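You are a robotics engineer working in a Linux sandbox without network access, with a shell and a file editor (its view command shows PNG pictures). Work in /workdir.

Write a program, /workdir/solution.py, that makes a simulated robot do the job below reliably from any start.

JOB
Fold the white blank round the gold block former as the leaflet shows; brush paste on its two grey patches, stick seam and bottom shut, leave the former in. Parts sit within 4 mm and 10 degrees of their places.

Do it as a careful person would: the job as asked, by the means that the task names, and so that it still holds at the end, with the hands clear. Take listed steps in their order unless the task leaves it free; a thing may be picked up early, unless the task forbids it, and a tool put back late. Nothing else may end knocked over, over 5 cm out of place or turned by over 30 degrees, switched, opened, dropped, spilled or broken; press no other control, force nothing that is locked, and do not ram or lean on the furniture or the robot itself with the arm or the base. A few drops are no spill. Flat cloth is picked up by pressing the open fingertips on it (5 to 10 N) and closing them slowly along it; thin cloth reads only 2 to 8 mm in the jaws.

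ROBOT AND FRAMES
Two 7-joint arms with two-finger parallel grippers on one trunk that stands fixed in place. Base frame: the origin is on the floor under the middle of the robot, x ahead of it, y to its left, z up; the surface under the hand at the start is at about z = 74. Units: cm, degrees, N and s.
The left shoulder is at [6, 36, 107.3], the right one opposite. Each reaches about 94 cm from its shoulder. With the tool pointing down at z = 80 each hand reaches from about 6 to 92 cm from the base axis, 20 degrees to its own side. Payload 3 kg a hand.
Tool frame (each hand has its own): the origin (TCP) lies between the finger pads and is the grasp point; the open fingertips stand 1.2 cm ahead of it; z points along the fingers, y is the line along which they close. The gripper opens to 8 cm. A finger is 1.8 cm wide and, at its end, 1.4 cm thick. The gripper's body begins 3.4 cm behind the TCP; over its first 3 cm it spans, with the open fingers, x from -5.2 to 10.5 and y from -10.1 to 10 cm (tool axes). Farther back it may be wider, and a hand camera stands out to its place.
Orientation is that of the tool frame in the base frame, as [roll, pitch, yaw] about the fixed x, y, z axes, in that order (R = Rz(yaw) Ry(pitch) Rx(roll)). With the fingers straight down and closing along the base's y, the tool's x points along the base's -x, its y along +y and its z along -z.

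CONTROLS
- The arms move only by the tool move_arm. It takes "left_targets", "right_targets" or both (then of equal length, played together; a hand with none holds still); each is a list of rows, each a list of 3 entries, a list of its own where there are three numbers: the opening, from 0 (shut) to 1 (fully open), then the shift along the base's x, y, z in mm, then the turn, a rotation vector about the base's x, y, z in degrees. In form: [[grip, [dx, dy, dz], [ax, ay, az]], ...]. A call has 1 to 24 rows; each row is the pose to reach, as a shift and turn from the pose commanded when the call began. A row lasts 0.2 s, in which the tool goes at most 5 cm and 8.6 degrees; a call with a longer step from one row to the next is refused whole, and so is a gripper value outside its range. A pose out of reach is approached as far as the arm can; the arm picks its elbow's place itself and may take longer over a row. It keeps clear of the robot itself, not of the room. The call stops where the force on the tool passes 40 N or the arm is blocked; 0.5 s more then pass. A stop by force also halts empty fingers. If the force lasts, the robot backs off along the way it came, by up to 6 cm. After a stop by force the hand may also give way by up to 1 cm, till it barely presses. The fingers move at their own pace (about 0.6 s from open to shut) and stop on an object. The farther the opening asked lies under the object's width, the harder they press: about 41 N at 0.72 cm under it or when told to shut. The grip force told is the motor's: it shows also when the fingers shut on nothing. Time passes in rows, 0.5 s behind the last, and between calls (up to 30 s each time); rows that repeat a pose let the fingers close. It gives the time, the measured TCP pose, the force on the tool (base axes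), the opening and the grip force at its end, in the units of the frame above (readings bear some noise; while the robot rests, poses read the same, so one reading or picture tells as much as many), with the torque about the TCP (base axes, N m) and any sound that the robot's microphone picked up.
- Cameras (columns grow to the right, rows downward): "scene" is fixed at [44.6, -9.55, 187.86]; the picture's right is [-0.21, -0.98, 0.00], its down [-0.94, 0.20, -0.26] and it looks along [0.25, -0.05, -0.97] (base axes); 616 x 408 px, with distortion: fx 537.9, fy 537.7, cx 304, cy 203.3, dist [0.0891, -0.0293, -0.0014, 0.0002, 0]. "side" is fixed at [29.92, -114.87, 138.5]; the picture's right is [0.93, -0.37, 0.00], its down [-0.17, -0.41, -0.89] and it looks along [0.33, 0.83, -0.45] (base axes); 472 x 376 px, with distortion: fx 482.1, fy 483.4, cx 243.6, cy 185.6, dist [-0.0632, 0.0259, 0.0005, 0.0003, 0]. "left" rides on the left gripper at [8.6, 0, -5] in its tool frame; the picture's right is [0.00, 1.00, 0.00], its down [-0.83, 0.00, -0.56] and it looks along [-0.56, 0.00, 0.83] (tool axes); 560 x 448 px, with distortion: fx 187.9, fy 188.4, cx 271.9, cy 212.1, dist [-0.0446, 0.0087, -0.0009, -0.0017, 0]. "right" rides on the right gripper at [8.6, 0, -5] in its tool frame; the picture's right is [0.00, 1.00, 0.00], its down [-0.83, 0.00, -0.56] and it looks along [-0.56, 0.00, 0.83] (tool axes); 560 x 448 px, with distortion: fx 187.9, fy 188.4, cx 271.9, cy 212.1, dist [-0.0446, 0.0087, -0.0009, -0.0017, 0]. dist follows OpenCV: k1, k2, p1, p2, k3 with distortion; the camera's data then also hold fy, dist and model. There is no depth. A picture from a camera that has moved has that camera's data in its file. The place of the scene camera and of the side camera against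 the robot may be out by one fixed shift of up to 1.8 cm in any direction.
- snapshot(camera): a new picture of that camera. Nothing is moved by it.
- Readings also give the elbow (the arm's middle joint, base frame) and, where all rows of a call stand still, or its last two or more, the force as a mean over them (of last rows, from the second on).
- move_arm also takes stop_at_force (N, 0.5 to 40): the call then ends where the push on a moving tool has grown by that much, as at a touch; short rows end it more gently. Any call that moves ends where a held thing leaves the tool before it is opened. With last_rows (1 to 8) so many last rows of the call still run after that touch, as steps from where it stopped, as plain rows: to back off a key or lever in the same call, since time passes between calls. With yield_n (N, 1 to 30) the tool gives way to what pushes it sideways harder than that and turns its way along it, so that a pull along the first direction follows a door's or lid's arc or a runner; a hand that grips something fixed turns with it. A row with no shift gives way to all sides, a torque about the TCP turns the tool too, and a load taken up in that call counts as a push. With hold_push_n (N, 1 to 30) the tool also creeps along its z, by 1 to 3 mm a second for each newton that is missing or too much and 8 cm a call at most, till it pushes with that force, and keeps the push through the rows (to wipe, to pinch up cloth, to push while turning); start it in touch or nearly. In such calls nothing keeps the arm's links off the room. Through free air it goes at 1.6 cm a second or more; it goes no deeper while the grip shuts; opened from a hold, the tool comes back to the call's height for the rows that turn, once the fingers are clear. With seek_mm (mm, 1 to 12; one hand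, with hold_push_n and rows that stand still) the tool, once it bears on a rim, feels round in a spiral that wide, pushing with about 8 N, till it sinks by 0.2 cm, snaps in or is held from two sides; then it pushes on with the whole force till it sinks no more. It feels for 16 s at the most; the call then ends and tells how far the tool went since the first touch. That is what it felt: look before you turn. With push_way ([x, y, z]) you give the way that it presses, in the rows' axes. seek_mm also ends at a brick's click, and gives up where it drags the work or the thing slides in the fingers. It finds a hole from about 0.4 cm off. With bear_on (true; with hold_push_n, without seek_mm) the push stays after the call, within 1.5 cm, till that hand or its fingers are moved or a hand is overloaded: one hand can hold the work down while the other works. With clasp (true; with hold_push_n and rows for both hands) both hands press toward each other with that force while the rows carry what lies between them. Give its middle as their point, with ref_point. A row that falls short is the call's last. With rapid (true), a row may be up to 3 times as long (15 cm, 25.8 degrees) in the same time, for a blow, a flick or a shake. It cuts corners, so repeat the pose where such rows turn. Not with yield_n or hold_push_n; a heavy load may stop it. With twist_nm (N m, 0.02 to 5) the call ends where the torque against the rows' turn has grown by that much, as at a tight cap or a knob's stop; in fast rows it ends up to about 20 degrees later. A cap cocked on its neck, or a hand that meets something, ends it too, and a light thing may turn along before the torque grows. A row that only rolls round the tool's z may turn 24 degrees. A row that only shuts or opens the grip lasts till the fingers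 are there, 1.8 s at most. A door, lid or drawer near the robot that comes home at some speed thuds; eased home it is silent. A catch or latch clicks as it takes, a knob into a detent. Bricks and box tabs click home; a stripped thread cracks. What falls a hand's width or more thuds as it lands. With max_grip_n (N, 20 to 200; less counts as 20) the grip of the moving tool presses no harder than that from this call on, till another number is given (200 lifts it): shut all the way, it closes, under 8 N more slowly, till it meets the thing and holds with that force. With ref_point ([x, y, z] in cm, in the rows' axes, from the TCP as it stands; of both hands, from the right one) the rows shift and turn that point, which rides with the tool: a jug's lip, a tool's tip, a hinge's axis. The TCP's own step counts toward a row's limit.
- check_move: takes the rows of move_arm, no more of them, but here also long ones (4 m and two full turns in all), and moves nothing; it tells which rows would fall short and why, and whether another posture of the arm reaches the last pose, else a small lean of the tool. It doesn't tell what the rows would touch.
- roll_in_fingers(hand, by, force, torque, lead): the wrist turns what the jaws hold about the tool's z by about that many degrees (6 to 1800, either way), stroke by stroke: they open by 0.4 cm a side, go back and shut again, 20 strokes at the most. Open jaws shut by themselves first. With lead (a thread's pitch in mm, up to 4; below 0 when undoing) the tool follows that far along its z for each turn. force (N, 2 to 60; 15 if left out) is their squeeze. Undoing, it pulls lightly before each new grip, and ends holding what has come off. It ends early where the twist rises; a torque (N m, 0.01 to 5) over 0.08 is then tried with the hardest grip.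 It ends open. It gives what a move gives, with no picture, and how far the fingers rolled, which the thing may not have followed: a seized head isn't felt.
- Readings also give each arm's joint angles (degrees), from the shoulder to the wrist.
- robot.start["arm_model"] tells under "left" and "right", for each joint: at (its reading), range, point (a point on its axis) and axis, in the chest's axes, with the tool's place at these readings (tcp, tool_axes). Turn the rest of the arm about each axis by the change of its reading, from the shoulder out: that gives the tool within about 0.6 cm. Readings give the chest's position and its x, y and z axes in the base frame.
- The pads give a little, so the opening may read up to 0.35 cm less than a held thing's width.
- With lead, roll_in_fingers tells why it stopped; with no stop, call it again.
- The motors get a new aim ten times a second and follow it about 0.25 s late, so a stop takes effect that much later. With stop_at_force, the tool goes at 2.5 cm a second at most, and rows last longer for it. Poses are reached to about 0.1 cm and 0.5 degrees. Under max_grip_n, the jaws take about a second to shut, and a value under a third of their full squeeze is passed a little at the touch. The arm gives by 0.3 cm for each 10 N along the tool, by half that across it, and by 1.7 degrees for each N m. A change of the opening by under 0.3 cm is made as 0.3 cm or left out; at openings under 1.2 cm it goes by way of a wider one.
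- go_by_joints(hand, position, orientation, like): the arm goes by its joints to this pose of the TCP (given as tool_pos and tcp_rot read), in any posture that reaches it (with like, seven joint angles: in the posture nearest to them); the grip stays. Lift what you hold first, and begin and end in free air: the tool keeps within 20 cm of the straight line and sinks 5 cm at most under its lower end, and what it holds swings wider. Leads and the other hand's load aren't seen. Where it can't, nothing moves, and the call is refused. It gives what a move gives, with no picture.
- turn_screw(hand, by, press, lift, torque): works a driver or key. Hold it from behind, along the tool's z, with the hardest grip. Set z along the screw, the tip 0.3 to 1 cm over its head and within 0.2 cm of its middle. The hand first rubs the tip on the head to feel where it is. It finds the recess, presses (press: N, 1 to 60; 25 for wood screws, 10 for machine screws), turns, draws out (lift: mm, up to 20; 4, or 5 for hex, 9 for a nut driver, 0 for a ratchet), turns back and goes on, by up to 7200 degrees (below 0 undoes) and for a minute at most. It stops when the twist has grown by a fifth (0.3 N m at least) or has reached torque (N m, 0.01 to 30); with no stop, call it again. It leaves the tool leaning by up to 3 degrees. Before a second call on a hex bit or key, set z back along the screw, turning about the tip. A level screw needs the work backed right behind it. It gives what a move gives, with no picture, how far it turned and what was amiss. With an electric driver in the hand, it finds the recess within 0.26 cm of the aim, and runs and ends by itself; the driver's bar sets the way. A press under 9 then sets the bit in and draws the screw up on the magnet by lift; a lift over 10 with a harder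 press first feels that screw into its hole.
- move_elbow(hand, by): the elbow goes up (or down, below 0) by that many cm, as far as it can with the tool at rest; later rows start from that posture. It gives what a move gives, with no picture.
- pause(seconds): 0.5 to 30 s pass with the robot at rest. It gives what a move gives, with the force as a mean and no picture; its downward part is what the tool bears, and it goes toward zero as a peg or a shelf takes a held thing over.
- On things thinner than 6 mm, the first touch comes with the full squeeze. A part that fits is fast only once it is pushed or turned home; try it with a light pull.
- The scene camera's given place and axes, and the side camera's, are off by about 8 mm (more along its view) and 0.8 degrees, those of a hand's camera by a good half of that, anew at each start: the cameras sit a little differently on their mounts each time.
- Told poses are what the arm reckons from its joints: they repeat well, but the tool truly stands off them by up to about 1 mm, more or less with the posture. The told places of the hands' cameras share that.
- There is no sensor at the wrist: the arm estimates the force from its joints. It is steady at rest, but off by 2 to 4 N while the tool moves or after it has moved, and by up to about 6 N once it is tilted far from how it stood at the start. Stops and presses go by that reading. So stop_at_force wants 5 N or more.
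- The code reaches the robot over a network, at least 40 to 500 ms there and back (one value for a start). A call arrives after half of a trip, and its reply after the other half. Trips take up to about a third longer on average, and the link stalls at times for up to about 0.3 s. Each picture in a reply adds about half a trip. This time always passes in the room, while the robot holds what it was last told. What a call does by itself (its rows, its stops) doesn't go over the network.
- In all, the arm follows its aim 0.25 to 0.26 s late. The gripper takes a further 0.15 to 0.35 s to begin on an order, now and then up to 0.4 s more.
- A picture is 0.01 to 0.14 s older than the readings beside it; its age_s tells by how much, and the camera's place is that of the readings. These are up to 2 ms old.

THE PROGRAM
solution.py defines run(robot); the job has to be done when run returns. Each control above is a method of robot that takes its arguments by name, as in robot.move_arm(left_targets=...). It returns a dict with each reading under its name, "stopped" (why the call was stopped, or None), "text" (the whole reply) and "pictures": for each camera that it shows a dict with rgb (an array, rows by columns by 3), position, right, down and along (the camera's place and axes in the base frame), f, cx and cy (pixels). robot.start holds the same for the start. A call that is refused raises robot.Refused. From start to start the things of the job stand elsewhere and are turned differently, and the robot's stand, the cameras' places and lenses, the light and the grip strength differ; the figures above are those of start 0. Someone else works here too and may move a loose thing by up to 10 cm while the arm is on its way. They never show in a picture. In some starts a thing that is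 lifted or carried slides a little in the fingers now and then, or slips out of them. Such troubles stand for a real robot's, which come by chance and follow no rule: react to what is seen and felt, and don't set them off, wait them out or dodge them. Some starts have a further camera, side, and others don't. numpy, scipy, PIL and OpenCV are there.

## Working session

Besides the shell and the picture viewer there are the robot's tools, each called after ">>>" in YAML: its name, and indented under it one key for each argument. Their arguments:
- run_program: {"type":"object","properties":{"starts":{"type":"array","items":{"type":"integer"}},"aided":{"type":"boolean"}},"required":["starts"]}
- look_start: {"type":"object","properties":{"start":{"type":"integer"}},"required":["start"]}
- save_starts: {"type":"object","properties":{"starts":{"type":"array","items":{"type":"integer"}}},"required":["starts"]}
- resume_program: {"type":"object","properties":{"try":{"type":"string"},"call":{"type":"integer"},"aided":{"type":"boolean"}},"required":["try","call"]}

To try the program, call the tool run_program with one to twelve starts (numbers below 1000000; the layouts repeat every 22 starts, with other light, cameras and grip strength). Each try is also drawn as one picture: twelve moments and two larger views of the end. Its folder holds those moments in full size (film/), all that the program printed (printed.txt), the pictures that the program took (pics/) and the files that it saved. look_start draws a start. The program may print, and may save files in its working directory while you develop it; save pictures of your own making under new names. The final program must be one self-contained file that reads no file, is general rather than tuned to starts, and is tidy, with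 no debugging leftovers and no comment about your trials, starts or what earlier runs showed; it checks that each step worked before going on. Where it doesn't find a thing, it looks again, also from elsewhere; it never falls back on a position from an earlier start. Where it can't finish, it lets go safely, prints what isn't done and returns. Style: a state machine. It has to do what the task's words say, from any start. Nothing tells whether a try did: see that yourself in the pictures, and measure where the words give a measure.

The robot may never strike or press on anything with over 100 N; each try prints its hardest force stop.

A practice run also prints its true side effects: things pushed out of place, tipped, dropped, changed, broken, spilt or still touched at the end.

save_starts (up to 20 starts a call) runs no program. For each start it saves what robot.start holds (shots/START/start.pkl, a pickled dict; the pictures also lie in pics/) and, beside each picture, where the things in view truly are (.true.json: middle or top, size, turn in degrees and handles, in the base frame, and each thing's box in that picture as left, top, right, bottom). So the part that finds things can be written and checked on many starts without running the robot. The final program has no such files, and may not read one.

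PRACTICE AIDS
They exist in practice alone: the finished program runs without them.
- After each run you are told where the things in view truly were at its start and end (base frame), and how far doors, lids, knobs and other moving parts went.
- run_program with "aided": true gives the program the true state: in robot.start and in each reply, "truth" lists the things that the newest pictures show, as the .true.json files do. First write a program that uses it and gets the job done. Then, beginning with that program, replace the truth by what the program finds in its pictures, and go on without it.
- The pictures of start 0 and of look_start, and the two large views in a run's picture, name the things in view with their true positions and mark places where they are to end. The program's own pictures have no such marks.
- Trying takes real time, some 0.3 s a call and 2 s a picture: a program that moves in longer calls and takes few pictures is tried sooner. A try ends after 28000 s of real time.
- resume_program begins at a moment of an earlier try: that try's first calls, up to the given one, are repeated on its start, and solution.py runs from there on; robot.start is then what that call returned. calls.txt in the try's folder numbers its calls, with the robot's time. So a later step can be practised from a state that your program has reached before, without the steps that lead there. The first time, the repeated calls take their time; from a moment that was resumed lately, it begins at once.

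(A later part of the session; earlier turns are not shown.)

```bash
cd /workdir; ls; ls src bak dev 2>/dev/null; wc -l src/*; cat build.sh
```

```text
bak
build.sh
dev
pics
runs
shots
solution.py
src
start0
bak:
src_042
src_gap
x_test2.py
x_test_nogap.py

dev:
base0.py
base1.py
base2.py
geo0.py
kin.py
lg.py
mont.py
off.py
old_solution.py
res.py
shape.py
shape2.py
sites.py
steps2.py
t1.py
t2.py
t3.py
t4.py
t5.py
t6.py
t7.py
t8.py
tl.py
util.py
vis.py

src:
a_geometry.py
b_models.py
c_vision.py
d_arms.py
e_layout.py
f_job.py
g_paste.py
h_fold.py
x_test.py
y_main.py
z_debug.py
   87 src/a_geometry.py
  128 src/b_models.py
  303 src/c_vision.py
  201 src/d_arms.py
  222 src/e_layout.py
  300 src/f_job.py
  165 src/g_paste.py
  225 src/h_fold.py
    9 src/x_test.py
    4 src/y_main.py
   61 src/z_debug.py
 1705 total
cd /workdir; if [ "$1" = final ]; then cat src/[a-y]_*.py > solution.py; else cat src/[a-z]_*.py > solution.py; fi; python3 -m py_compile solution.py; rm -rf __pycache__
```

```bash
cd /workdir; cat src/a_geometry.py src/b_models.py
```

```text
from collections import Counter
from itertools import combinations

import cv2
import numpy as np
from scipy import ndimage
from scipy.spatial.transform import Rotation

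# ---------------------------------------------------------------- geometry

TABLE = 74.0
HANDS = ('left', 'right')


def sind(a):
    return np.sin(np.radians(a))


def cosd(a):
    return np.cos(np.radians(a))


def wrap(a):
    return (a + 180) % 360 - 180


def near(a, ref):
    """The angle equal to a, modulo a full turn, that lies nearest to ref."""
    return ref + wrap(a - ref)


def norm(v):
    return np.linalg.norm(v, axis=-1)


def rx(a):
    return np.array([[1, 0, 0], [0, cosd(a), -sind(a)], [0, sind(a), cosd(a)]])


def ry(a):
    return np.array([[cosd(a), 0, sind(a)], [0, 1, 0], [-sind(a), 0, cosd(a)]])


def rz(a):
    return np.array([[cosd(a), -sind(a), 0], [sind(a), cosd(a), 0], [0, 0, 1]])


def tool(az, tilt=0, roll=0):
    """Tool axes: camera toward azimuth az, fingers down but leaning to az by tilt, to az + 90 by roll."""
    return rz(az) @ ry(-tilt) @ rx(roll + 180)


def tool_angles(axes):
    """The inverse of tool."""
    az, pitch, roll = Rotation.from_matrix(axes @ rx(180)).as_euler('ZYX', degrees=True)
    return np.array([az, -pitch, roll])


class Frame:
    """A place on the table: origin and yaw."""

    def __init__(self, x, y, yaw):
        self.xy, self.yaw = np.array([x, y], float), yaw

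    def __call__(self, points):
        return np.asarray(points, float) @ rz(self.yaw).T + np.r_[self.xy, TABLE]

    def local(self, points):
        return (np.asarray(points, float) - np.r_[self.xy, TABLE]) @ rz(self.yaw)

    def moved(self, x, y, turn=0):
        return Frame(*self((x, y, 0))[:2], self.yaw + turn)

    def offset(self, other):
        """Where another frame lies in this one: x, y, turn."""
        return np.r_[self.local(other((0, 0, 0)))[:2], wrap(other.yaw - self.yaw)]

    def pose(self, point, az, tilt=0, at=(0, 0, 0), bank=0):
        """The hand pose [x, y, z, az, tilt, roll] that puts the tool's point `at` on a point of this frame.

        bank turns the hand about the frame's x.
        """
        axes = rz(self.yaw) @ rx(bank) @ tool(az, tilt)
        return np.r_[self(point) - axes @ at, tool_angles(axes)]


BASE = Frame(0, 0, 0)


# ---------------------------------------------------------------- models of the things
#
# A model is a list of (kind, corners) with flat, convex faces. The blank's frame has its origin in
# the middle of the back panel's bottom crease, x toward the front panel and y toward the open end.
# The former's frame lies under its middle, y toward the red band.

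WOOD, PLAIN, PAPER, GOLD, BLUE, MARK = range(6)
HALF, LENGTH, HEIGHT = 5.0, 16.25, 5.66
HOME, FORMER_HALF, BRIDGE = 10.3, 10.0, 2.6
CAP, SHANK, HANDLE = 2.2, 5.2, 1.73
CREASES = ('right', 'front', 'left', 'seam', 'right_tuck', 'left_tuck', 'inner', 'outer')
PATCHES = ('seam', 'bottom')
OPEN = np.array([3.6, 8.1, 11, 22, 24, 24, 21.5, 25.5])


def rectangle(x0, x1, y0, y1, z=0.0):
    return np.array([[x0, y0, z], [x1, y0, z], [x1, y1, z], [x0, y1, z]], float)


def prism(kind, side, top, foot):
    low = top * [1, 1, 0] + [0, 0, foot]
    return [(kind, top)] + [(side, np.array([top[i - 1], top[i], low[i], low[i - 1]])) for i in range(len(top))]


def disc(radius, z, n=16):
    a = np.arange(n) * 360 / n
    return np.c_[radius * cosd(a), radius * sind(a), np.full(n, z)]


def panel_axes(angles):
    """Origin and axes of the back, right side, front, left side and seam flap."""
    back = (np.array([0, 0, 0.04]), np.eye(3))
    chain = [back]
    for sign, width, a, b in ((1, 5.63, *angles[:2]), (-1, 5.49, *angles[2:4])):
        origin, axes = back[0] + [sign * HALF, 0, 0], ry(-sign * a)
        chain += [(origin, axes), (origin + axes @ [sign * width, 0, 0], ry(-sign * (a + b)))]
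    return chain


def flap_axes(panel, x, y, angle):
    return panel[0] + panel[1] @ [x, y, 0], panel[1] @ rx(-angle)


def on(part, points):
    return part[0] + np.asarray(points, float) @ part[1].T


def blank_model(angles=OPEN):
    back, right, front, left, seam = panel_axes(angles)
    faces = [(PAPER, on(back, rectangle(-HALF, HALF, 0, LENGTH))),
             (PAPER, on(right, rectangle(0, 5.63, 0.26, LENGTH))),
             (PAPER, on(front, rectangle(0, 9.88, 0.13, LENGTH))),
             (PAPER, on(left, rectangle(-5.49, 0, 0.26, LENGTH))),
             (PAPER, on(seam, [[0, 0.5, 0], [0, LENGTH, 0], [-2.78, LENGTH, 0], [-2.78, 1.5, 0]])),
             (MARK, on(front, rectangle(7.6, 9.38, 1.75, 15.3, 0.02)))]
    flaps = ((right, 2.81, 0.26, 2.65, 1.15, 3.36), (left, -2.75, 0.26, 2.65, 1.15, 3.36),
             (front, 4.95, 0.13, 4.95, 2.4, 3.97), (back, 0, 0, 5, 2.4, 4.18))
    for (panel, x, y, foot, tip, length), angle in zip(flaps, angles[4:]):
        flap = flap_axes(panel, x, y, angle)
        faces.append((PAPER, on(flap, [[-foot, 0, 0], [foot, 0, 0], [tip, -length, 0], [-tip, -length, 0]])))
    return faces + [(MARK, on(flap, rectangle(-1.95, 1.95, -3.67, -2.15, 0.02)))]


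BAND = rectangle(-4.9, 4.9, 7.28, 8.58, 5.31)


def former_model(_=None):
    marks = (rectangle(1.28, 4.05, -3.22, 3.22, 5.31), rectangle(-4.05, -1.28, -3.22, 3.22, 5.31), BAND)
    return prism(GOLD, PLAIN, rectangle(-4.9, 4.9, -FORMER_HALF, FORMER_HALF, 5.3), 0) + [(MARK, m) for m in marks]


def pot_model(_=None):
    return (prism(PLAIN, PLAIN, disc(2.7, 5, 8), 0) + prism(BLUE, BLUE, disc(2.2, 6.6), 6.2)
            + prism(PLAIN, PLAIN, disc(0.9, 12.4, 8), 6.6))


def open_pot_model(_=None):
    return prism(PAPER, PAPER, disc(2.85, 4.7), 0.1) + prism(PAPER, PAPER, disc(2.1, 6.2), 4.7)


def brush_model(how):
    """The brush points along x; `how` is its cap's height, and its tip's rise in tens of degrees."""
    faces = (prism(BLUE, BLUE, disc(CAP, 0.2), -0.2) + [(BLUE, disc(CAP, -0.2))] + [(GOLD, disc(HANDLE / 2, -6, 8))]
             + prism(GOLD, GOLD, disc(HANDLE / 2, -0.2, 8), -6) + prism(PLAIN, PLAIN, disc(0.55, SHANK, 6), 0.2))
    return [(kind, corners @ ry(90 - 10 * how[1]).T + [0, 0, how[0]]) for kind, corners in faces]


class Thing:
    """A model with what is known of it: x, y, yaw and the model's own angles."""

    def __init__(self, name, model, kind, angles=()):
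        self.name, self.model, self.kind = name, model, kind
        self.round = model in (pot_model, open_pot_model)
        self.state = np.r_[0.0, 0.0, 0.0, angles]
        self.angles = np.array(angles, float)

    @property
    def frame(self):
        return Frame(*self.state[:3])

    def put(self, frame):
        self.state[:3] = *frame.xy, frame.yaw

    def faces(self):
        return [(kind, self.frame(corners)) for kind, corners in self.model(self.state[3:])]

    def corners(self, state):
        return Frame(*state[:3])(np.vstack([corners for _, corners in self.model(state[3:])]))


class Brush(Thing):
    def __init__(self):
        super().__init__('brush', brush_model, BLUE, (0, 0))

    @property
    def cap(self):
        return self.frame((0, 0, self.state[3]))

    @property
    def axis(self):
        """The way from the cap to the tip."""
        return rz(self.state[2]) @ ry(-10 * self.state[4])[:, 0]

    def place(self, cap, yaw, rise):
        self.angles = np.array([cap[2] - TABLE, rise / 10])
        self.state = np.r_[cap[:2], yaw, self.angles]
```

```bash
cd /workdir; cat src/c_vision.py
```

```text
# ---------------------------------------------------------------- vision

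# The mix of red, green and blue that grows on stepping onto each kind from a lower one.
TELL = np.array([[0, 0, 0], [0, 0, 0], [0, 0, 1], [0, 1, -1], [-1, 0, 1], [0, -1, 0]], float)
CELL = 0.5
GRID_X, GRID_Y = np.meshgrid(np.arange(20, 115, CELL), np.arange(-75, 55, CELL), indexing='ij')


def cell(xy):
    """Index into the table grid."""
    index = np.rint((np.asarray(xy)[..., :2] - [GRID_X[0, 0], GRID_Y[0, 0]]) / CELL).astype(int)
    return tuple(np.moveaxis(np.clip(index, 0, np.array(GRID_X.shape) - 1), -1, 0))


def cast(faces, origin, rays):
    """Kind of the first face that each ray meets, and how many ray lengths away it is."""
    kinds, depths = np.full(len(rays), WOOD), np.full(len(rays), np.inf)
    for kind, corners in faces:
        normal = np.cross(corners[1] - corners[0], corners[2] - corners[1])
        depth = (corners[0] - origin) @ normal / (rays @ normal + 1e-12)
        inward = np.cross(normal, np.roll(corners, -1, 0) - corners)
        inside = ((origin + depth[:, None] * rays) @ inward.T >= (corners * inward).sum(1)).all(1)
        hit = inside & (depth > 0) & (depth < depths)
        kinds[hit], depths[hit] = kind, depth[hit]
    return kinds, depths


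class Eye:
    """What is known of a hand camera: its colour gains and how it sits off its told place."""

    def __init__(self):
        self.gains = None
        self.mount = np.zeros(6)
        self.calibrated = False


class View:
    """One picture of a hand camera, sorted into kinds by colour."""

    def __init__(self, picture, eye):
        self.eye = eye
        self.position = np.array(picture['position'], float)
        self.axes = np.array([picture[k] for k in ('right', 'down', 'along')], float)
        self.focal = np.array([picture['f'], picture.get('fy', picture['f'])])
        self.centre = np.array([picture['cx'], picture['cy']])
        self.dist = picture.get('dist', [0] * 5)
        self.rgb = picture['rgb'].astype(np.float32)
        self.last_row = self.centre[1] + 0.24 * self.focal[1]
        if eye.gains is None:
            eye.gains = self.balance()
        self.rgb = np.minimum(self.rgb * eye.gains, 255 * eye.gains.min()).astype(np.float32)
        self.light = 128 * (self.rgb / 128) ** 2.2
        r, g, b = np.moveaxis(np.log(cv2.GaussianBlur(self.rgb, (0, 0), 0.8) + 2), -1, 0)
        u, v = r - g, g - b
        self.masks = {WOOD: (u > 0.14) & (u < 0.8) & (u - v > 0.02) & (g < np.log(150)),
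                      PAPER: (abs(u) < 0.16) & (abs(v) < 0.2) & (g > np.log(105)),
                      GOLD: (v - u > 0.29) & (u < 0.33) & (u > -0.1),
                      BLUE: b - r > 0.35}

    def balance(self):
        """Gains that give the table top its own colour."""
        pixels = self.rgb[:int(self.last_row):3, ::3].reshape(-1, 3) + 2
        u, v = np.log(pixels[:, 0] / pixels[:, 1]), np.log(pixels[:, 1] / pixels[:, 2])
        wood = (u > 0.2) & (u > v)
        if wood.mean() < 0.05:
            return np.ones(3)
        return np.exp([0.42 - np.median(u[wood]), 0, np.median(v[wood]) - 0.23])

    def local(self, points, mount=None):
        mount = self.eye.mount if mount is None else mount
        p = (points - self.position) @ self.axes.T - mount[:3]
        return p + np.cross(np.radians(mount[3:]), p)

    @property
    def origin(self):
        return self.position + self.eye.mount[:3] @ self.axes

    def project(self, points, mount=None):
        p = self.local(points, mount)
        x, y = np.moveaxis(p[..., :2] / np.maximum(p[..., 2:], 1e-3), -1, 0)
        k1, k2, p1, p2, k3 = self.dist
        r2 = x * x + y * y
        radial = 1 + r2 * (k1 + r2 * (k2 + r2 * k3))
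        bent = np.stack([x * radial + 2 * p1 * x * y + p2 * (r2 + 2 * x * x),
                         y * radial + 2 * p2 * x * y + p1 * (r2 + 2 * y * y)], -1)
        return np.where(r2[..., None] < 6, bent * self.focal + self.centre, -1e3)

    def shows(self, pixels):
        """Whether pixels lie in the picture and clear of the hand's own fingers."""
        return ((pixels > 3) & (pixels < [self.rgb.shape[1] - 4, self.last_row])).all(-1)

    def sample(self, image, pixels):
        flat = pixels.astype(np.float32).reshape(len(pixels), -1, 2)
        values = cv2.remap(image.astype(np.float32), flat, None, cv2.INTER_LINEAR, borderMode=cv2.BORDER_REPLICATE)
        return values.reshape(pixels.shape[:-1] + image.shape[2:])

    def share(self, kind, points):
        """How far each point looks like a kind, 0 to 1; NaN where it is out of view."""
        pixels = self.project(points)
        return np.where(self.shows(pixels), self.sample(self.masks[kind], pixels), np.nan)

    def plan(self, kind, height=0.0):
        """The same over the table grid, at a height above the table."""
        return self.share(kind, np.dstack([GRID_X, GRID_Y, np.full(GRID_X.shape, TABLE + height)]))

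    def caps(self):
        """The ray to each blue patch, as long as it would be if the patch were the brush's cap."""
        matrix = np.array([[self.focal[0], 0, self.centre[0]], [0, self.focal[1], self.centre[1]], [0, 0, 1]])
        mask = self.masks[BLUE][:int(self.last_row)].astype(np.uint8)
        found = []
        for contour in cv2.findContours(mask, cv2.RETR_EXTERNAL, cv2.CHAIN_APPROX_SIMPLE)[0]:
            if cv2.arcLength(contour, True) > 30:
                flat = cv2.undistortPoints(contour.astype(float), matrix, np.array(self.dist, float))[:, 0]
                rays = np.c_[flat, np.ones(len(flat))] @ self.axes
                rays /= norm(rays)[:, None]
                a, b = rays[list(np.unravel_index(np.argmin(rays @ rays.T), (len(rays),) * 2))]
                found.append((a + b) * CAP / norm(a - b))
        return found

    def edges(self, thing, others, reach):
        """Look for a thing's edges within `reach` cm of where they are expected.

        Gives the edge points as mixes of the model's corners, their normals in the picture, the
        offsets along these at which edges were met, and which points had one.
        """
        own = thing.faces()
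        corners = np.vstack([c for _, c in own])
        mixes, ways, first = [], [], 0
        for _, face in own:
            for i in range(len(face)):
                a, b = first + i, first + (i + 1) % len(face)
                n = int(np.ceil(norm(corners[b] - corners[a]) / 0.8))
                t = (np.arange(n) + 0.5) / n
                mix = np.zeros((n, len(corners)))
                mix[:, a], mix[:, b] = 1 - t, t
                mixes.append(mix)
                ways.append(np.tile(corners[b] - corners[a], (n, 1)))
            first += len(face)
        mix, way = np.vstack(mixes), np.vstack(ways)
        points = mix @ corners
        rays = points - self.origin
        across = np.cross(rays, way)
        across *= (1.5 * norm(rays) / self.focal[0] / (norm(across) + 1e-9))[:, None]
        faces = own + [f for other in others for f in other.faces()]
        ahead, behind = (cast(faces, self.origin, rays + s * across)[0] for s in (1, -1))
        kind = np.maximum(ahead, behind)
        just = [cast(faces, self.origin, rays + s * 0.02 * across) for s in (1, -1)]
        pixels = self.project(points)
        keep = ((ahead != behind) & (kind > PLAIN) & (just[0][0] == ahead) & (just[1][0] == behind)
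                & (np.minimum(just[0][1], just[1][1]) > 0.997) & self.shows(pixels))
        if not keep.any():
            return mix[keep], np.zeros((0, 2)), np.zeros(0), np.zeros(0, bool)
        mix, points, pixels, kind = mix[keep], points[keep], pixels[keep], kind[keep]
        along = self.project(points + 0.001 * way[keep]) - pixels
        along /= norm(along)[:, None] + 1e-12
        normal = along[:, ::-1] * [1, -1]
        onto = self.project(points + across[keep] * np.sign(ahead - behind)[keep, None]) - pixels
        normal *= np.sign((normal * onto).sum(1))[:, None]
        span = max(2.5, reach * self.focal[0] / np.median(norm(rays)))
        t = np.arange(-np.ceil(span) - 1, np.ceil(span) + 1.1, 0.5)
        line = pixels[:, None] + t[:, None] * normal[:, None]
        colours = np.mean([self.sample(self.light, line + s * along[:, None]) for s in (-1, 0, 1)], 0)
        profile = ndimage.gaussian_filter1d((colours * TELL[kind][:, None]).sum(-1), 1.5, order=1) * 2
        best = 2 + np.argmax((profile * np.exp(-0.5 * (t / span) ** 2))[:, 2:-2], 1)
        a, b, c = (profile[np.arange(len(best)), best + i] for i in (-1, 0, 1))
        shift = t[best] + 0.5 * np.clip(0.5 * (a - c) / np.minimum(a - 2 * b + c, -1e-6), -1, 1)
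        return mix, normal, (pixels * normal).sum(1) + shift, b > 4


def fit(thing, views, others=(), reaches=(0.8, 0.4, 0.2), calibrate=False):
    """Lay a thing's model on its edges in the views; with calibrate, their camera's mount too.

    Gives, for each view, the share of the expected edge points that were met, and their number.
    """
    eye, n = views[0].eye, len(thing.state)
    expected = np.r_[thing.state[:3], thing.angles, np.zeros(6)]
    spread = np.r_[5, 5, 20, np.full(n - 3, 1.5), 0.3, 0.3, 0.6, [0.3] * 3]
    free = n + 6 * calibrate
    for reach in reaches:
        found = [view.edges(thing, others, reach) for view in views]
        met = np.concatenate([f[3] for f in found])

        def misses(p):
            corners, mount = thing.corners(p[:n]), p[n:] if calibrate else None
            return np.concatenate([(view.project(mix @ corners, mount) * normal).sum(1) - offset
                                   for view, (mix, normal, offset, _) in zip(views, found)])

        p = np.r_[thing.state, eye.mount]
        miss = misses(p)
        slope = np.array([misses(p + 0.01 * d) - miss for d in np.eye(n + 6)[:free]]).T / 0.01
        step = np.zeros(free)
        for scale in np.geomspace(0.6 + 5 * reach, 0.5 + reach, 6):
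            weight = met / (1 + ((miss + slope @ step) / scale) ** 2) / scale ** 2
            step = -np.linalg.solve(slope.T * weight @ slope + np.diag(spread[:free] ** -2.0),
                                    slope.T * weight @ miss + ((p - expected) / spread ** 2)[:free])
        p[:free] += step
        thing.state, eye.mount = p[:n], p[n:]
    close = abs(miss + slope @ step) < (1.0 if calibrate or eye.calibrated else 1.5)
    good = np.split(met & close, np.cumsum([len(f[3]) for f in found])[:-1])
    return np.array([g.sum() / max(len(g), 1) for g in good]), np.array([len(g) for g in good])


def mean_share(shares):
    """The mean over views of shares that may be out of view."""
    shares = np.array(shares)
    return (np.nansum(shares, 0) + 0.03) / (np.isfinite(shares).sum(0) + 0.1)


def candidates(thing, views, count=4):
    """The places on the table that look most like a thing: rows of x, y, yaw."""
    faces = thing.model(thing.angles)
    r = int(max(norm(corners[:, :2]).max() for _, corners in faces) / CELL) + 5
    x, y = np.mgrid[-r:r + 1, -r:r + 1] * CELL
    above = np.array([0, 0, 1e4])
    kinds, depths = cast(faces, above, np.c_[x.ravel(), y.ravel(), np.zeros(x.size)] - above)
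    top = kinds.reshape(x.shape) == thing.kind
    gap, nearest = ndimage.distance_transform_edt(~top, return_indices=True)
    ring = (gap > 0) & (gap < 3.5)
    heights = ((1 - depths) * above[2]).reshape(x.shape)[tuple(nearest)]
    yaws = [0] if thing.round else np.arange(0, 360, 6)
    turns = [cv2.getRotationMatrix2D((r, r), float(yaw), 1) for yaw in yaws]
    scores = 0
    for level in np.unique(heights[top] // 1):
        layer = heights // 1 == level
        plan = mean_share([view.plan(thing.kind, heights[layer & top].mean()) for view in views]).astype(np.float32)
        template = (layer * (top / top.sum() - ring / ring.sum())).astype(np.float32)
        scores = scores + np.array([cv2.filter2D(plan, -1, cv2.warpAffine(template, m, x.shape)) for m in turns])
    peaks = np.argwhere(scores == ndimage.maximum_filter(scores, 9, mode='wrap'))
    peaks = peaks[np.argsort(-scores[tuple(peaks.T)])[:count]]
    return [(GRID_X[i, j], GRID_Y[i, j], yaws[k]) for k, i, j in peaks]


def search(thing, views, others=()):
    """Find a thing anywhere in the views. Gives the share of its edges that were met."""
    best, best_state = 0, thing.state.copy()
    for place in candidates(thing, views):
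        thing.state = np.r_[place, thing.angles]
        for view in views:
            (share,), (number,) = fit(thing, [view], others, (2, 1.2, 0.6, 0.3))
            score = share * number / (number + 4)
            if score > best:
                best, best_state = score, thing.state.copy()
    thing.state = best_state
    if thing.kind == GOLD:
        band = np.c_[np.linspace(-4, 4, 9), np.tile(BAND.mean(0)[1:], (9, 1))]
        gold = [np.mean(mean_share([view.share(GOLD, thing.frame(band * [1, s, 1])) for view in views]))
                for s in (1, -1)]
        if gold[0] > gold[1]:
            thing.put(thing.frame.moved(0, 0, 180))
    return best


def search_brush(brush, views, others):
    """Find the brush, however it lies, by its cap and then its handle. Gives the share of its edges that were met."""
    yaws, rises = np.mgrid[0:360:10, -47:60:10].reshape(2, -1)
    axes = np.c_[cosd(yaws) * cosd(rises), sind(yaws) * cosd(rises), sind(rises)]
    best, best_state, tried = 0, brush.state, []
    for (a, ray_a), (b, ray_b) in combinations([(view.origin, ray) for view in views for ray in view.caps()], 2):
        lengths = np.linalg.lstsq(np.c_[ray_a, -ray_b], b - a, rcond=None)[0]
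        ends = np.array([a + lengths[0] * ray_a, b + lengths[1] * ray_b])
        cap = ends.mean(0)
        if (abs(lengths - 1).max() > 0.3 or norm(ends[0] - ends[1]) > 1.2 or not 1.2 < cap[2] - TABLE < 9
                or any(norm(cap - other) < 1 for other in tried)):
            continue
        tried.append(cap)
        handles = cap - axes[:, None] * np.linspace(1.5, 5.5, 5)[:, None]
        gold = mean_share([view.share(GOLD, handles) for view in views]).mean(1)
        gold[handles[:, -1, 2] < TABLE + 0.2] = -1
        for i in np.argsort(-gold + 0.002 * abs(rises - 13))[[0, 3, 10]]:
            brush.place(cap, yaws[i], rises[i])
            shares, numbers = fit(brush, views, others, (1.2, 0.8, 0.5, 0.3, 0.2))
            score = shares @ numbers / (numbers.sum() + 10)
            if score > best:
                best, best_state = score, brush.state
    brush.state = best_state
    return best


def crease_angle(blank, view, creases):
    """The angle that the given creases must share for the blank's outline to be the one in a view."""
    seen = np.where(view.masks[WOOD] | view.masks[GOLD], -1, 1)

    def agreement(angle):
        angles = blank.state[3:].copy()
        angles[[CREASES.index(name) for name in creases]] = angle
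        drawn = np.zeros(seen.shape, np.uint8)
        for _, corners in blank.model(angles):
            cv2.fillConvexPoly(drawn, np.rint(view.project(blank.frame(corners))).astype(np.int32), 1)
        return (drawn * seen).sum()
    return max(range(90, 9, -4), key=agreement)


def paste_cover(blank, view, patch):
    """The share of a grey patch's length that shows the paste, which is as light as the paper."""
    corners = [c for kind, c in blank.faces() if kind == MARK][PATCHES.index(patch)]
    across, along = sorted((corners[1] - corners[0], corners[3] - corners[0]), key=norm)
    line = corners.mean(0) + np.linspace(-0.4, 0.4, 25)[:, None] * along
    grey = view.rgb[..., 0]
    inside = view.sample(grey, view.project(line[:, None] + np.linspace(-0.25, 0.25, 7)[:, None] * across))
    beside = view.sample(grey, view.project(line[:, None] + np.array([[-0.7], [0.7]]) * across))
    return np.mean(inside.max(1) > 0.88 * np.median(beside.max(1)))
```

```bash
cd /workdir; cat src/d_arms.py src/e_layout.py
```

```text
# ---------------------------------------------------------------- arms
#
# A hand pose is [x, y, z, az, tilt, roll]; openings are in cm.

SHOULDER = {'left': np.array([6, 36, 107.3]), 'right': np.array([6, -36, 107.3])}
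PARK = {'left': (32, 46, 106, 180, 0, 0), 'right': (32, -42, 106, 180, 0, 0)}
OTHER = {'left': 'right', 'right': 'left'}
OUTWARD = {'left': 1, 'right': -1}
WRIST_RANGE = 158
ROW = 0.2
UP = np.eye(6)[2]


class Setback(Exception):
    """A step did not go as planned."""


def bearing(hand, point):
    dx, dy = np.asarray(point)[:2] - SHOULDER[hand][:2]
    return np.degrees(np.arctan2(dy, dx))


def mid_azimuth(hand, point, tilt=0):
    """The hand's azimuth at a point with its wrist in the middle of its range."""
    return bearing(hand, point) + 180 - (45 - max(tilt, 0) / 2) * OUTWARD[hand]


def spare_reach(hand, pose):
    """How much farther the arm could comfortably stretch at a pose."""
    axis = tool(*pose[3:])[:, 2]
    wrist = pose[:3] - 20.7 * axis - SHOULDER[hand]
    return 70.5 - np.hypot(wrist @ axis, norm(wrist - (wrist @ axis) * axis) - 8.8)


def reachable(hand, pose):
    return spare_reach(hand, pose) > 0 and abs(wrap(pose[3] - mid_azimuth(hand, pose, pose[4]))) < WRIST_RANGE


def within_reach(hand, pose):
    """The pose, drawn back toward the shoulder as far as needed."""
    pose = np.array(pose, float)
    while spare_reach(hand, pose) < 2:
        pose[:2] -= cosd(bearing(hand, pose)), sind(bearing(hand, pose))
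    return pose


def turn_between(a, b):
    return Rotation.from_matrix(tool(*b[3:]) @ tool(*a[3:]).T).as_rotvec(degrees=True)


class Path:
    """The rows that one hand is to play: poses, each with an opening."""

    def __init__(self, hand, pose, opening):
        self.hand, self.pose, self.opening, self.rows = hand, pose, opening, []

    def to(self, *goals, step=4.5, opening=None):
        """Go on through poses (or points) in rows of at most `step` cm and 8 degrees."""
        self.opening = self.opening if opening is None else opening
        for goal in goals:
            goal = np.r_[goal, self.pose[len(goal):]]
            middle = mid_azimuth(self.hand, goal, goal[4])
            goal[3] = near(goal[3], self.pose[3] if abs(wrap(goal[3] - self.pose[3])) < 15 else middle)
            way = goal - self.pose
            turn = np.hypot(abs(way[3]) + abs(way[5]), way[4])
            n = max(1, int(np.ceil(max(norm(way[:3]) / step, turn / 8) - 1e-6)))
            self.rows += [(self.pose + way * i / n, self.opening) for i in range(1, n + 1)]
            self.pose = goal
        return self

    def by(self, shift, step=3.0):
        return self.to(self.pose[:3] + shift, step=step)

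    def rise(self, height, step=3.0):
        """Go straight up to a height above the table, unless higher already."""
        return self.by((0, 0, max(0, TABLE + height - self.pose[2])), step)

    def stay(self, seconds=ROW, opening=None):
        return self.to(*[self.pose] * round(seconds / ROW), opening=opening)

    def after(self, other):
        """Stand still until another path has been played as far as it goes now."""
        return self.stay(ROW * (len(other.rows) - len(self.rows)))


class Arms:
    """Moves the hands to absolute poses and keeps the newest readings."""

    def __init__(self, robot):
        self.robot, self.reply = robot, robot.start
        self.pose = {h: np.array([0, 0, 0, mid_azimuth(h, self.reply[h + '_tool_pos']), 0, 0]) for h in HANDS}
        self.opening = {h: min(8.0, self.width(h)) for h in HANDS}
        for hand in HANDS:
            self.sync(hand)

    @property
    def time(self):
        return self.reply['time']

    def width(self, hand):
        return self.reply[hand + '_width']

    def holds(self, hand):
        return self.opening[hand] == 0 and self.width(hand) > 0.15

    def force(self, hand):
        return np.array(self.reply[hand + '_wrist_force'])

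    def measured(self, hand):
        axes = Rotation.from_euler('xyz', self.reply[hand + '_tcp_rot'], degrees=True).as_matrix()
        az, tilt, roll = tool_angles(axes)
        return np.r_[self.reply[hand + '_tool_pos'], near(az, self.pose[hand][3]), tilt, roll]

    def error(self, hand):
        """How far a hand stands off its commanded pose, in cm and in degrees."""
        measured = self.measured(hand)
        return np.array([norm((measured - self.pose[hand])[:3]), norm(turn_between(measured, self.pose[hand]))])

    def sync(self, hand):
        self.pose[hand] = self.measured(hand)

    def path(self, hand):
        return Path(hand, self.pose[hand], self.opening[hand])

    def play(self, *paths, **options):
        """Play paths together. Tells whether a stop at a touch, if asked for, ended them."""
        total, done = max(len(path.rows) for path in paths), 0
        plan = {path.hand: path.stay(ROW * (total - len(path.rows))).rows for path in paths}
        while done < total:
            n = min(24, total - done)
            while any(abs(pose - self.pose[hand])[3:].sum() > 150
                      for hand, rows in plan.items() for pose, _ in rows[done:done + n]):
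                n -= 1
            targets = {hand + '_targets': [[opening / 8, ((pose - self.pose[hand])[:3] * 10).tolist(),
                                            turn_between(self.pose[hand], pose).tolist()]
                                           for pose, opening in rows[done:done + n]]
                       for hand, rows in plan.items()}
            self.reply = self.robot.move_arm(**targets, **options)
            done += n
            for hand, rows in plan.items():
                self.pose[hand], self.opening[hand] = rows[done - 1]
            stopped = self.reply['stopped']
            if stopped or any((self.error(hand) > (1.5, 6)).any() for hand in plan):
                for hand in plan:
                    self.sync(hand)
                if stopped and 'stop_at_force' in options and 'left the tool' not in stopped:
                    return True
                raise Setback('the move ended early: ' + (stopped or 'it fell short'))
        return False

    def settle(self, *paths):
        """Play paths through free air, and take out what the arms are off by at the end."""
        self.play(*paths)
        astray = [path for path in paths if (self.error(path.hand) > (0.07, 0.4)).any()]
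        for path in astray:
            self.sync(path.hand)
        if astray:
            self.play(*[self.path(path.hand).to(path.pose).stay() for path in astray])

    def move(self, hand, *goals, step=4.5, opening=None, **options):
        return self.play(self.path(hand).to(*goals, step=step, opening=opening), **options)

    def shift(self, hand, by, step=3.0):
        self.play(self.path(hand).by(by, step))

    def rise(self, hand, height):
        if self.pose[hand][2] < TABLE + height - 0.1:
            self.play(self.path(hand).rise(height))

    def grip(self, hand, opening):
        self.play(self.path(hand).stay(0.8, opening))

    def touch(self, hand, by):
        """Creep along a shift until the hand meets something. Tells whether it did."""
        return self.play(self.path(hand).by(by, 0.12), stop_at_force=7)

    def wait(self, seconds):
        self.reply = self.robot.pause(seconds=seconds)

    def travel(self, hand, pose):
        """Go to an upright pose, high over the table, and arrive with the elbow up and the wrist unwound."""
        pose, middle = np.array(pose, float), mid_azimuth(hand, pose)
        pose[3] = near(pose[3], middle)
        stretch = norm(pose[:3] - SHOULDER[hand]) - 55
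        like = [-OUTWARD[hand] * bearing(hand, pose), 1.4 * stretch, 0, 124 - 1.9 * stretch, 0, 55,
                OUTWARD[hand] * (pose[3] - middle) - 45]
        orientation = Rotation.from_matrix(tool(*pose[3:])).as_euler('xyz', degrees=True)
        try:
            self.reply = self.robot.go_by_joints(hand=hand, position=pose[:3].tolist(), orientation=orientation.tolist(),
                                                 like=[float(angle) for angle in like])
        except self.robot.Refused:
            self.move(hand, pose)
        else:
            self.pose[hand] = pose
            self.sync(hand)

    def park(self, hand):
        if norm((self.pose[hand] - PARK[hand])[:3]) > 1:
            self.play(self.path(hand).rise(22).to(PARK[hand]))


# ---------------------------------------------------------------- room on the table

GRASP = 4.65
SEAT = HOME + 0.15
CENTROID = np.array([3.8, 7, 0])
FOLD_YAW = 90
WALL_HAND, FRONT_HAND = 'right', 'left'
BRUSH_HAND = 'right'
SIDE = {WALL_HAND: -1, FRONT_HAND: 1}
# The fingertips' edges on the camera's side and on the other, in tool axes.
UPPER, LOWER = np.array([0.9, 0, 1.2]), np.array([-0.9, 0, 1.2])


def outline(corners, spacing=1.5):
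    return np.vstack([np.linspace(a, b, int(norm(b - a) / spacing) + 1, endpoint=False)
                      for a, b in zip(corners, np.roll(corners, -1, 0))])


def hull(faces):
    points = np.vstack([corners for _, corners in faces])
    return points[cv2.convexHull(points[:, :2].astype(np.float32), returnPoints=False).ravel()]


def depth_inside(mask):
    return (ndimage.distance_transform_edt(mask) - ndimage.distance_transform_edt(~mask)) * CELL


def covered(corners):
    """The cells of the table grid under a convex outline."""
    mask = np.zeros(GRID_X.shape, np.uint8)
    cv2.fillConvexPoly(mask, np.array(cell(corners)[::-1], np.int32).T.copy(), 1)
    return mask > 0


def shadow(thing, view):
    """The cells that a thing hides from a view."""
    rays = thing.corners(thing.state) - view.origin
    return covered(hull([(WOOD, view.origin + rays * (TABLE - view.origin[2]) / rays[:, 2:])]))


BLANK_RIM = outline(hull(blank_model()))
FORMER_RIM = outline(hull(former_model()))
LOADED_RIM = np.vstack([BLANK_RIM, FORMER_RIM + [0, HOME, 0]])
BACK_RIM = outline(rectangle(-HALF, HALF, 0, LENGTH))
BRUSH_RIM = outline(rectangle(-7, 6, -3, 3))
LIFTING_AREA = np.mgrid[-17:4:8j, -11:11:9j, 0:1].reshape(3, -1).T
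FINGERS_AREA = np.vstack([BLANK_RIM, outline(rectangle(-23, 25, 3, 9)), outline(rectangle(-14, 14, -12, 0))])
HANDS_AREA = np.mgrid[-22:22:15j, -14:17:10j, 0:1].reshape(3, -1).T
WRISTS_AREA = np.mgrid[-18:18:13j, -21:-14:4j, 0:1].reshape(3, -1).T


def holding(frame, side, lift=0.0):
    """The pose that holds a former standing at a frame; side says which end the camera is over."""
    return frame.pose((0, 0, GRASP + lift), 90 * side)


def pinching(frame, side, lift=0.0):
    """The pose that holds a brush, lying at a frame, by the top of its cap."""
    return frame.pose((0, 0, CAP + 2.45 + lift), 90 * side)


def lifting(frame):
    """The pose that takes a brush, lying at a frame, by its handle."""
    return frame.pose((-3.4, 0, 1.6), 180, -18)


def finger(frame, hand, point, tilt=45, az=0, at=UPPER, edge=0.0, bank=0):
    """The pose that puts a fingertip on a point of the blank's frame, each hand from its own side.

    az turns the hand to come from the bag's bottom; edge is how far the touching point lies
    from the tool's middle, along the jaws' line toward the open end.
    """
    if hand == WALL_HAND:
        return frame.pose(point, az, tilt, at + [0, -edge, 0], bank)
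    return frame.pose(point, 180 - az, tilt, at + [0, edge, 0], bank)


def tucking(frame, hand, x, y, z=3.1, tilt=55):
    """The pose that brings one finger of the open hand to the tuck on its side."""
    return finger(frame, hand, (SIDE[hand] * x, y, z), tilt, 42, edge=5.35)


def sides(hand, *frames):
    """The ways in which a hand can hold a former at all of these frames."""
    return [side for side in (1, -1) if all(reachable(hand, holding(frame, side)) for frame in frames)]


def between(a, b, n):
    """n frames on the straight way from frame a to frame b, turning about the blank's centroid."""
    start, end = a(CENTROID)[:2], b(CENTROID)[:2]
    return [about(start + (end - start) * t, a.yaw + (b.yaw - a.yaw) * t) for t in np.arange(1, n + 1) / n]


def about(centroid, yaw):
    return Frame(*(centroid - (rz(yaw) @ CENTROID)[:2]), yaw)


def crowding(clearances, wanted):
    return np.sum(np.maximum(0, wanted - np.asarray(clearances)) ** 2)


class Layout:
    """Where the table is bare, not counting the blank and the former, and what follows from that."""

    def __init__(self, views, blank, former, pot):
        self.blank, self.former, self.pot = blank, former, pot
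        bare, taken, hidden = (np.zeros(GRID_X.shape, bool) for _ in range(3))
        for view in views:
            behind = ndimage.binary_dilation(shadow(blank, view) | shadow(former, view), iterations=4)
            wood = view.plan(WOOD)
            bare |= wood > 0.5 if view.eye.calibrated else ndimage.binary_erosion(wood > 0.5, iterations=3)
            taken |= (wood <= 0.5) & ~behind
            hidden |= behind
        bare |= hidden & ~taken
        bare = ndimage.binary_opening(ndimage.binary_closing(bare, iterations=2), iterations=3)
        pieces, _ = ndimage.label(bare)
        bare = pieces == pieces[cell(blank.frame(CENTROID))]
        bare &= ~covered(pot.frame(disc(3, 0)))
        before_edge = (np.cumsum(bare, 0) == 0) & bare.any(0)
        self.table, self.room = depth_inside(bare), depth_inside(bare | before_edge)
        spots = [Frame(x, y, FOLD_YAW) for x in range(50, 63) for y in range(-7, 8)]
        self.site = min(spots, key=self.site_cost)

    def clearance(self, frame, rim, things=()):
        """How far a rim at a frame stays from whatever is on the table, the given things included."""
        points = frame(rim)
        gaps = [self.room[cell(points)].min()]
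        for thing in things:
            edge = hull(thing.faces())[:, :2].astype(np.float32)
            gaps += [-cv2.pointPolygonTest(edge, (float(x), float(y)), True) for x, y, _ in points]
        return min(gaps)

    def support(self, frame, rim):
        return self.table[cell(frame(rim))].min()

    def site_cost(self, site):
        """The fingers need bare table, the hands like it, and the arm on the pot's side wants room."""
        beside_pot = -site.local(self.pot.frame((0, 0, 0)))[0]
        margins = [spare_reach(hand, tucking(site, hand, 4, -1)) for hand in HANDS]
        margins += [self.support(site, BACK_RIM), self.clearance(site, FINGERS_AREA)]
        gaps = self.clearance(site, HANDS_AREA), self.clearance(site, WRISTS_AREA)
        return (4 * crowding(margins, 2) + 0.1 * crowding(gaps, 3) + 0.5 * crowding(beside_pot, 34)
                + 0.3 * norm(site.xy - (56, -1)))

    def at_site(self, frame, slack=1.0):
        return abs(wrap(frame.yaw - FOLD_YAW)) < 5 * slack and norm(frame.xy - self.site.xy) < 2 * slack

    def loadable(self, frame, margin=0.0):
        """Whether the right hand can set the former on a blank that lies at a frame."""
        seat = frame.moved(0, HOME)
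        return (spare_reach('right', holding(seat, 1)) > margin
                and self.clearance(seat, FORMER_RIM[FORMER_RIM[:, 1] > 5]) > 1.2 + margin)

    def blank_shift(self):
        """The easiest slide that makes the blank loadable."""
        frame = self.blank.frame
        shifts = [r * np.array([cosd(a), sind(a)]) for r in range(3, 19, 2) for a in range(0, 360, 15)]

        def cost(shift):
            way = [Frame(*(frame.xy + shift * t), frame.yaw) for t in (0.25, 0.5, 0.75, 1)]
            gaps = [self.clearance(f, BLANK_RIM, [self.former]) for f in way]
            return norm(shift) + 4 * crowding(gaps, 2) + 500 * (not self.loadable(way[-1], 2))
        return min(shifts, key=cost)

    def former_spot(self, cost, turns=(0,)):
        """The cheapest place for the former, clear of the rest, from which it can go on."""
        frame = self.former.frame
        spots = [Frame(x, y, frame.yaw + turn) for x in range(38, 80, 3) for y in range(-25, 25, 3) for turn in turns]
        best, best_cost = None, 400
        for spot, least in sorted(((s, norm(frame.offset(s) * [1, 1, 0.1])) for s in spots), key=lambda pair: pair[1]):
            if least < best_cost:
                total = least + cost(spot) + 4 * crowding(
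                    [self.clearance(spot, FORMER_RIM, [self.blank]), self.support(spot, FORMER_RIM) + 2], 3)
                if total < best_cost:
                    best, best_cost = spot, total
        if best is None:
            raise Setback('there is no room for the former')
        return best

    def lift_cost(self, frame):
        """How awkward it is to take a brush that lies at a frame by its handle."""
        pose = lifting(frame)
        from_shoulder = norm((pose - 20 * tool(*pose[3:])[:, 2] @ np.eye(3, 6))[:2] - SHOULDER[BRUSH_HAND][:2])
        if not reachable(BRUSH_HAND, pose) or from_shoulder < 30:
            return 500
        return 4 * crowding(self.clearance(frame, LIFTING_AREA, [self.blank, self.former, self.pot]), 1)

    def brush_spot(self, frame, hand, side):
        """Cost and frame of the best place to lay down a brush that now lies at a frame."""
        def cost(spot):
            if not reachable(hand, pinching(spot, side)):
                return 1000
            return (norm(spot.xy - frame.xy) + 5 * max(self.lift_cost(spot.moved(0, 0, turn)) for turn in (-12, 12))
                    + 20 * crowding(self.support(spot, BRUSH_RIM), 4))
        spots = [Frame(x, y, yaw) for x in range(44, 77, 4) for y in range(-36, 9, 4) for yaw in (0, 45, 90, 135, 180, 315)]
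        return min(((cost(spot), spot) for spot in spots), key=lambda pair: pair[0])

    def drag_way(self, side):
        """Cost and frames of the best way to the site for the blank under the held former.

        It slides to a roomy place, turns there as far as the wrist allows and slides on.
        """
        start = self.blank.frame
        first, last = (holding(f.moved(0, HOME), side) for f in (start, self.site))
        az = near(first[3], mid_azimuth('right', first))
        limits = mid_azimuth('right', last) + np.array([-1, 1]) * (WRIST_RANGE - 6) - az
        needed = wrap(FOLD_YAW - start.yaw)
        turn, left_over = min(((np.clip(t, *limits), abs(t - np.clip(t, *limits)))
                               for t in (needed, needed - 360 * np.sign(needed))), key=lambda pair: pair[1])
        end = about(self.site(CENTROID)[:2], start.yaw + turn)
        options = []
        for pivot in self.site(CENTROID)[:2] + np.mgrid[-3:16:3, -15:10:3].reshape(2, -1).T:
            before, after = about(pivot, start.yaw), about(pivot, end.yaw)
            lengths = norm(before.xy - start.xy), norm(end.xy - after.xy)
            way = (between(start, before, int(lengths[0] / 2) + 1) + between(before, after, int(abs(turn) / 6) + 1)
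                   + between(after, end, int(lengths[1] / 2) + 1))
            gaps = [min(self.clearance(f, LOADED_RIM), self.support(f, BACK_RIM) + 3) for f in way]
            options.append((crowding(gaps, 4) + 0.3 * sum(lengths), way))
        cost, way = min(options, key=lambda option: option[0])
        return cost + 0.05 * abs(turn) + 20 * (left_over > 3), way
```

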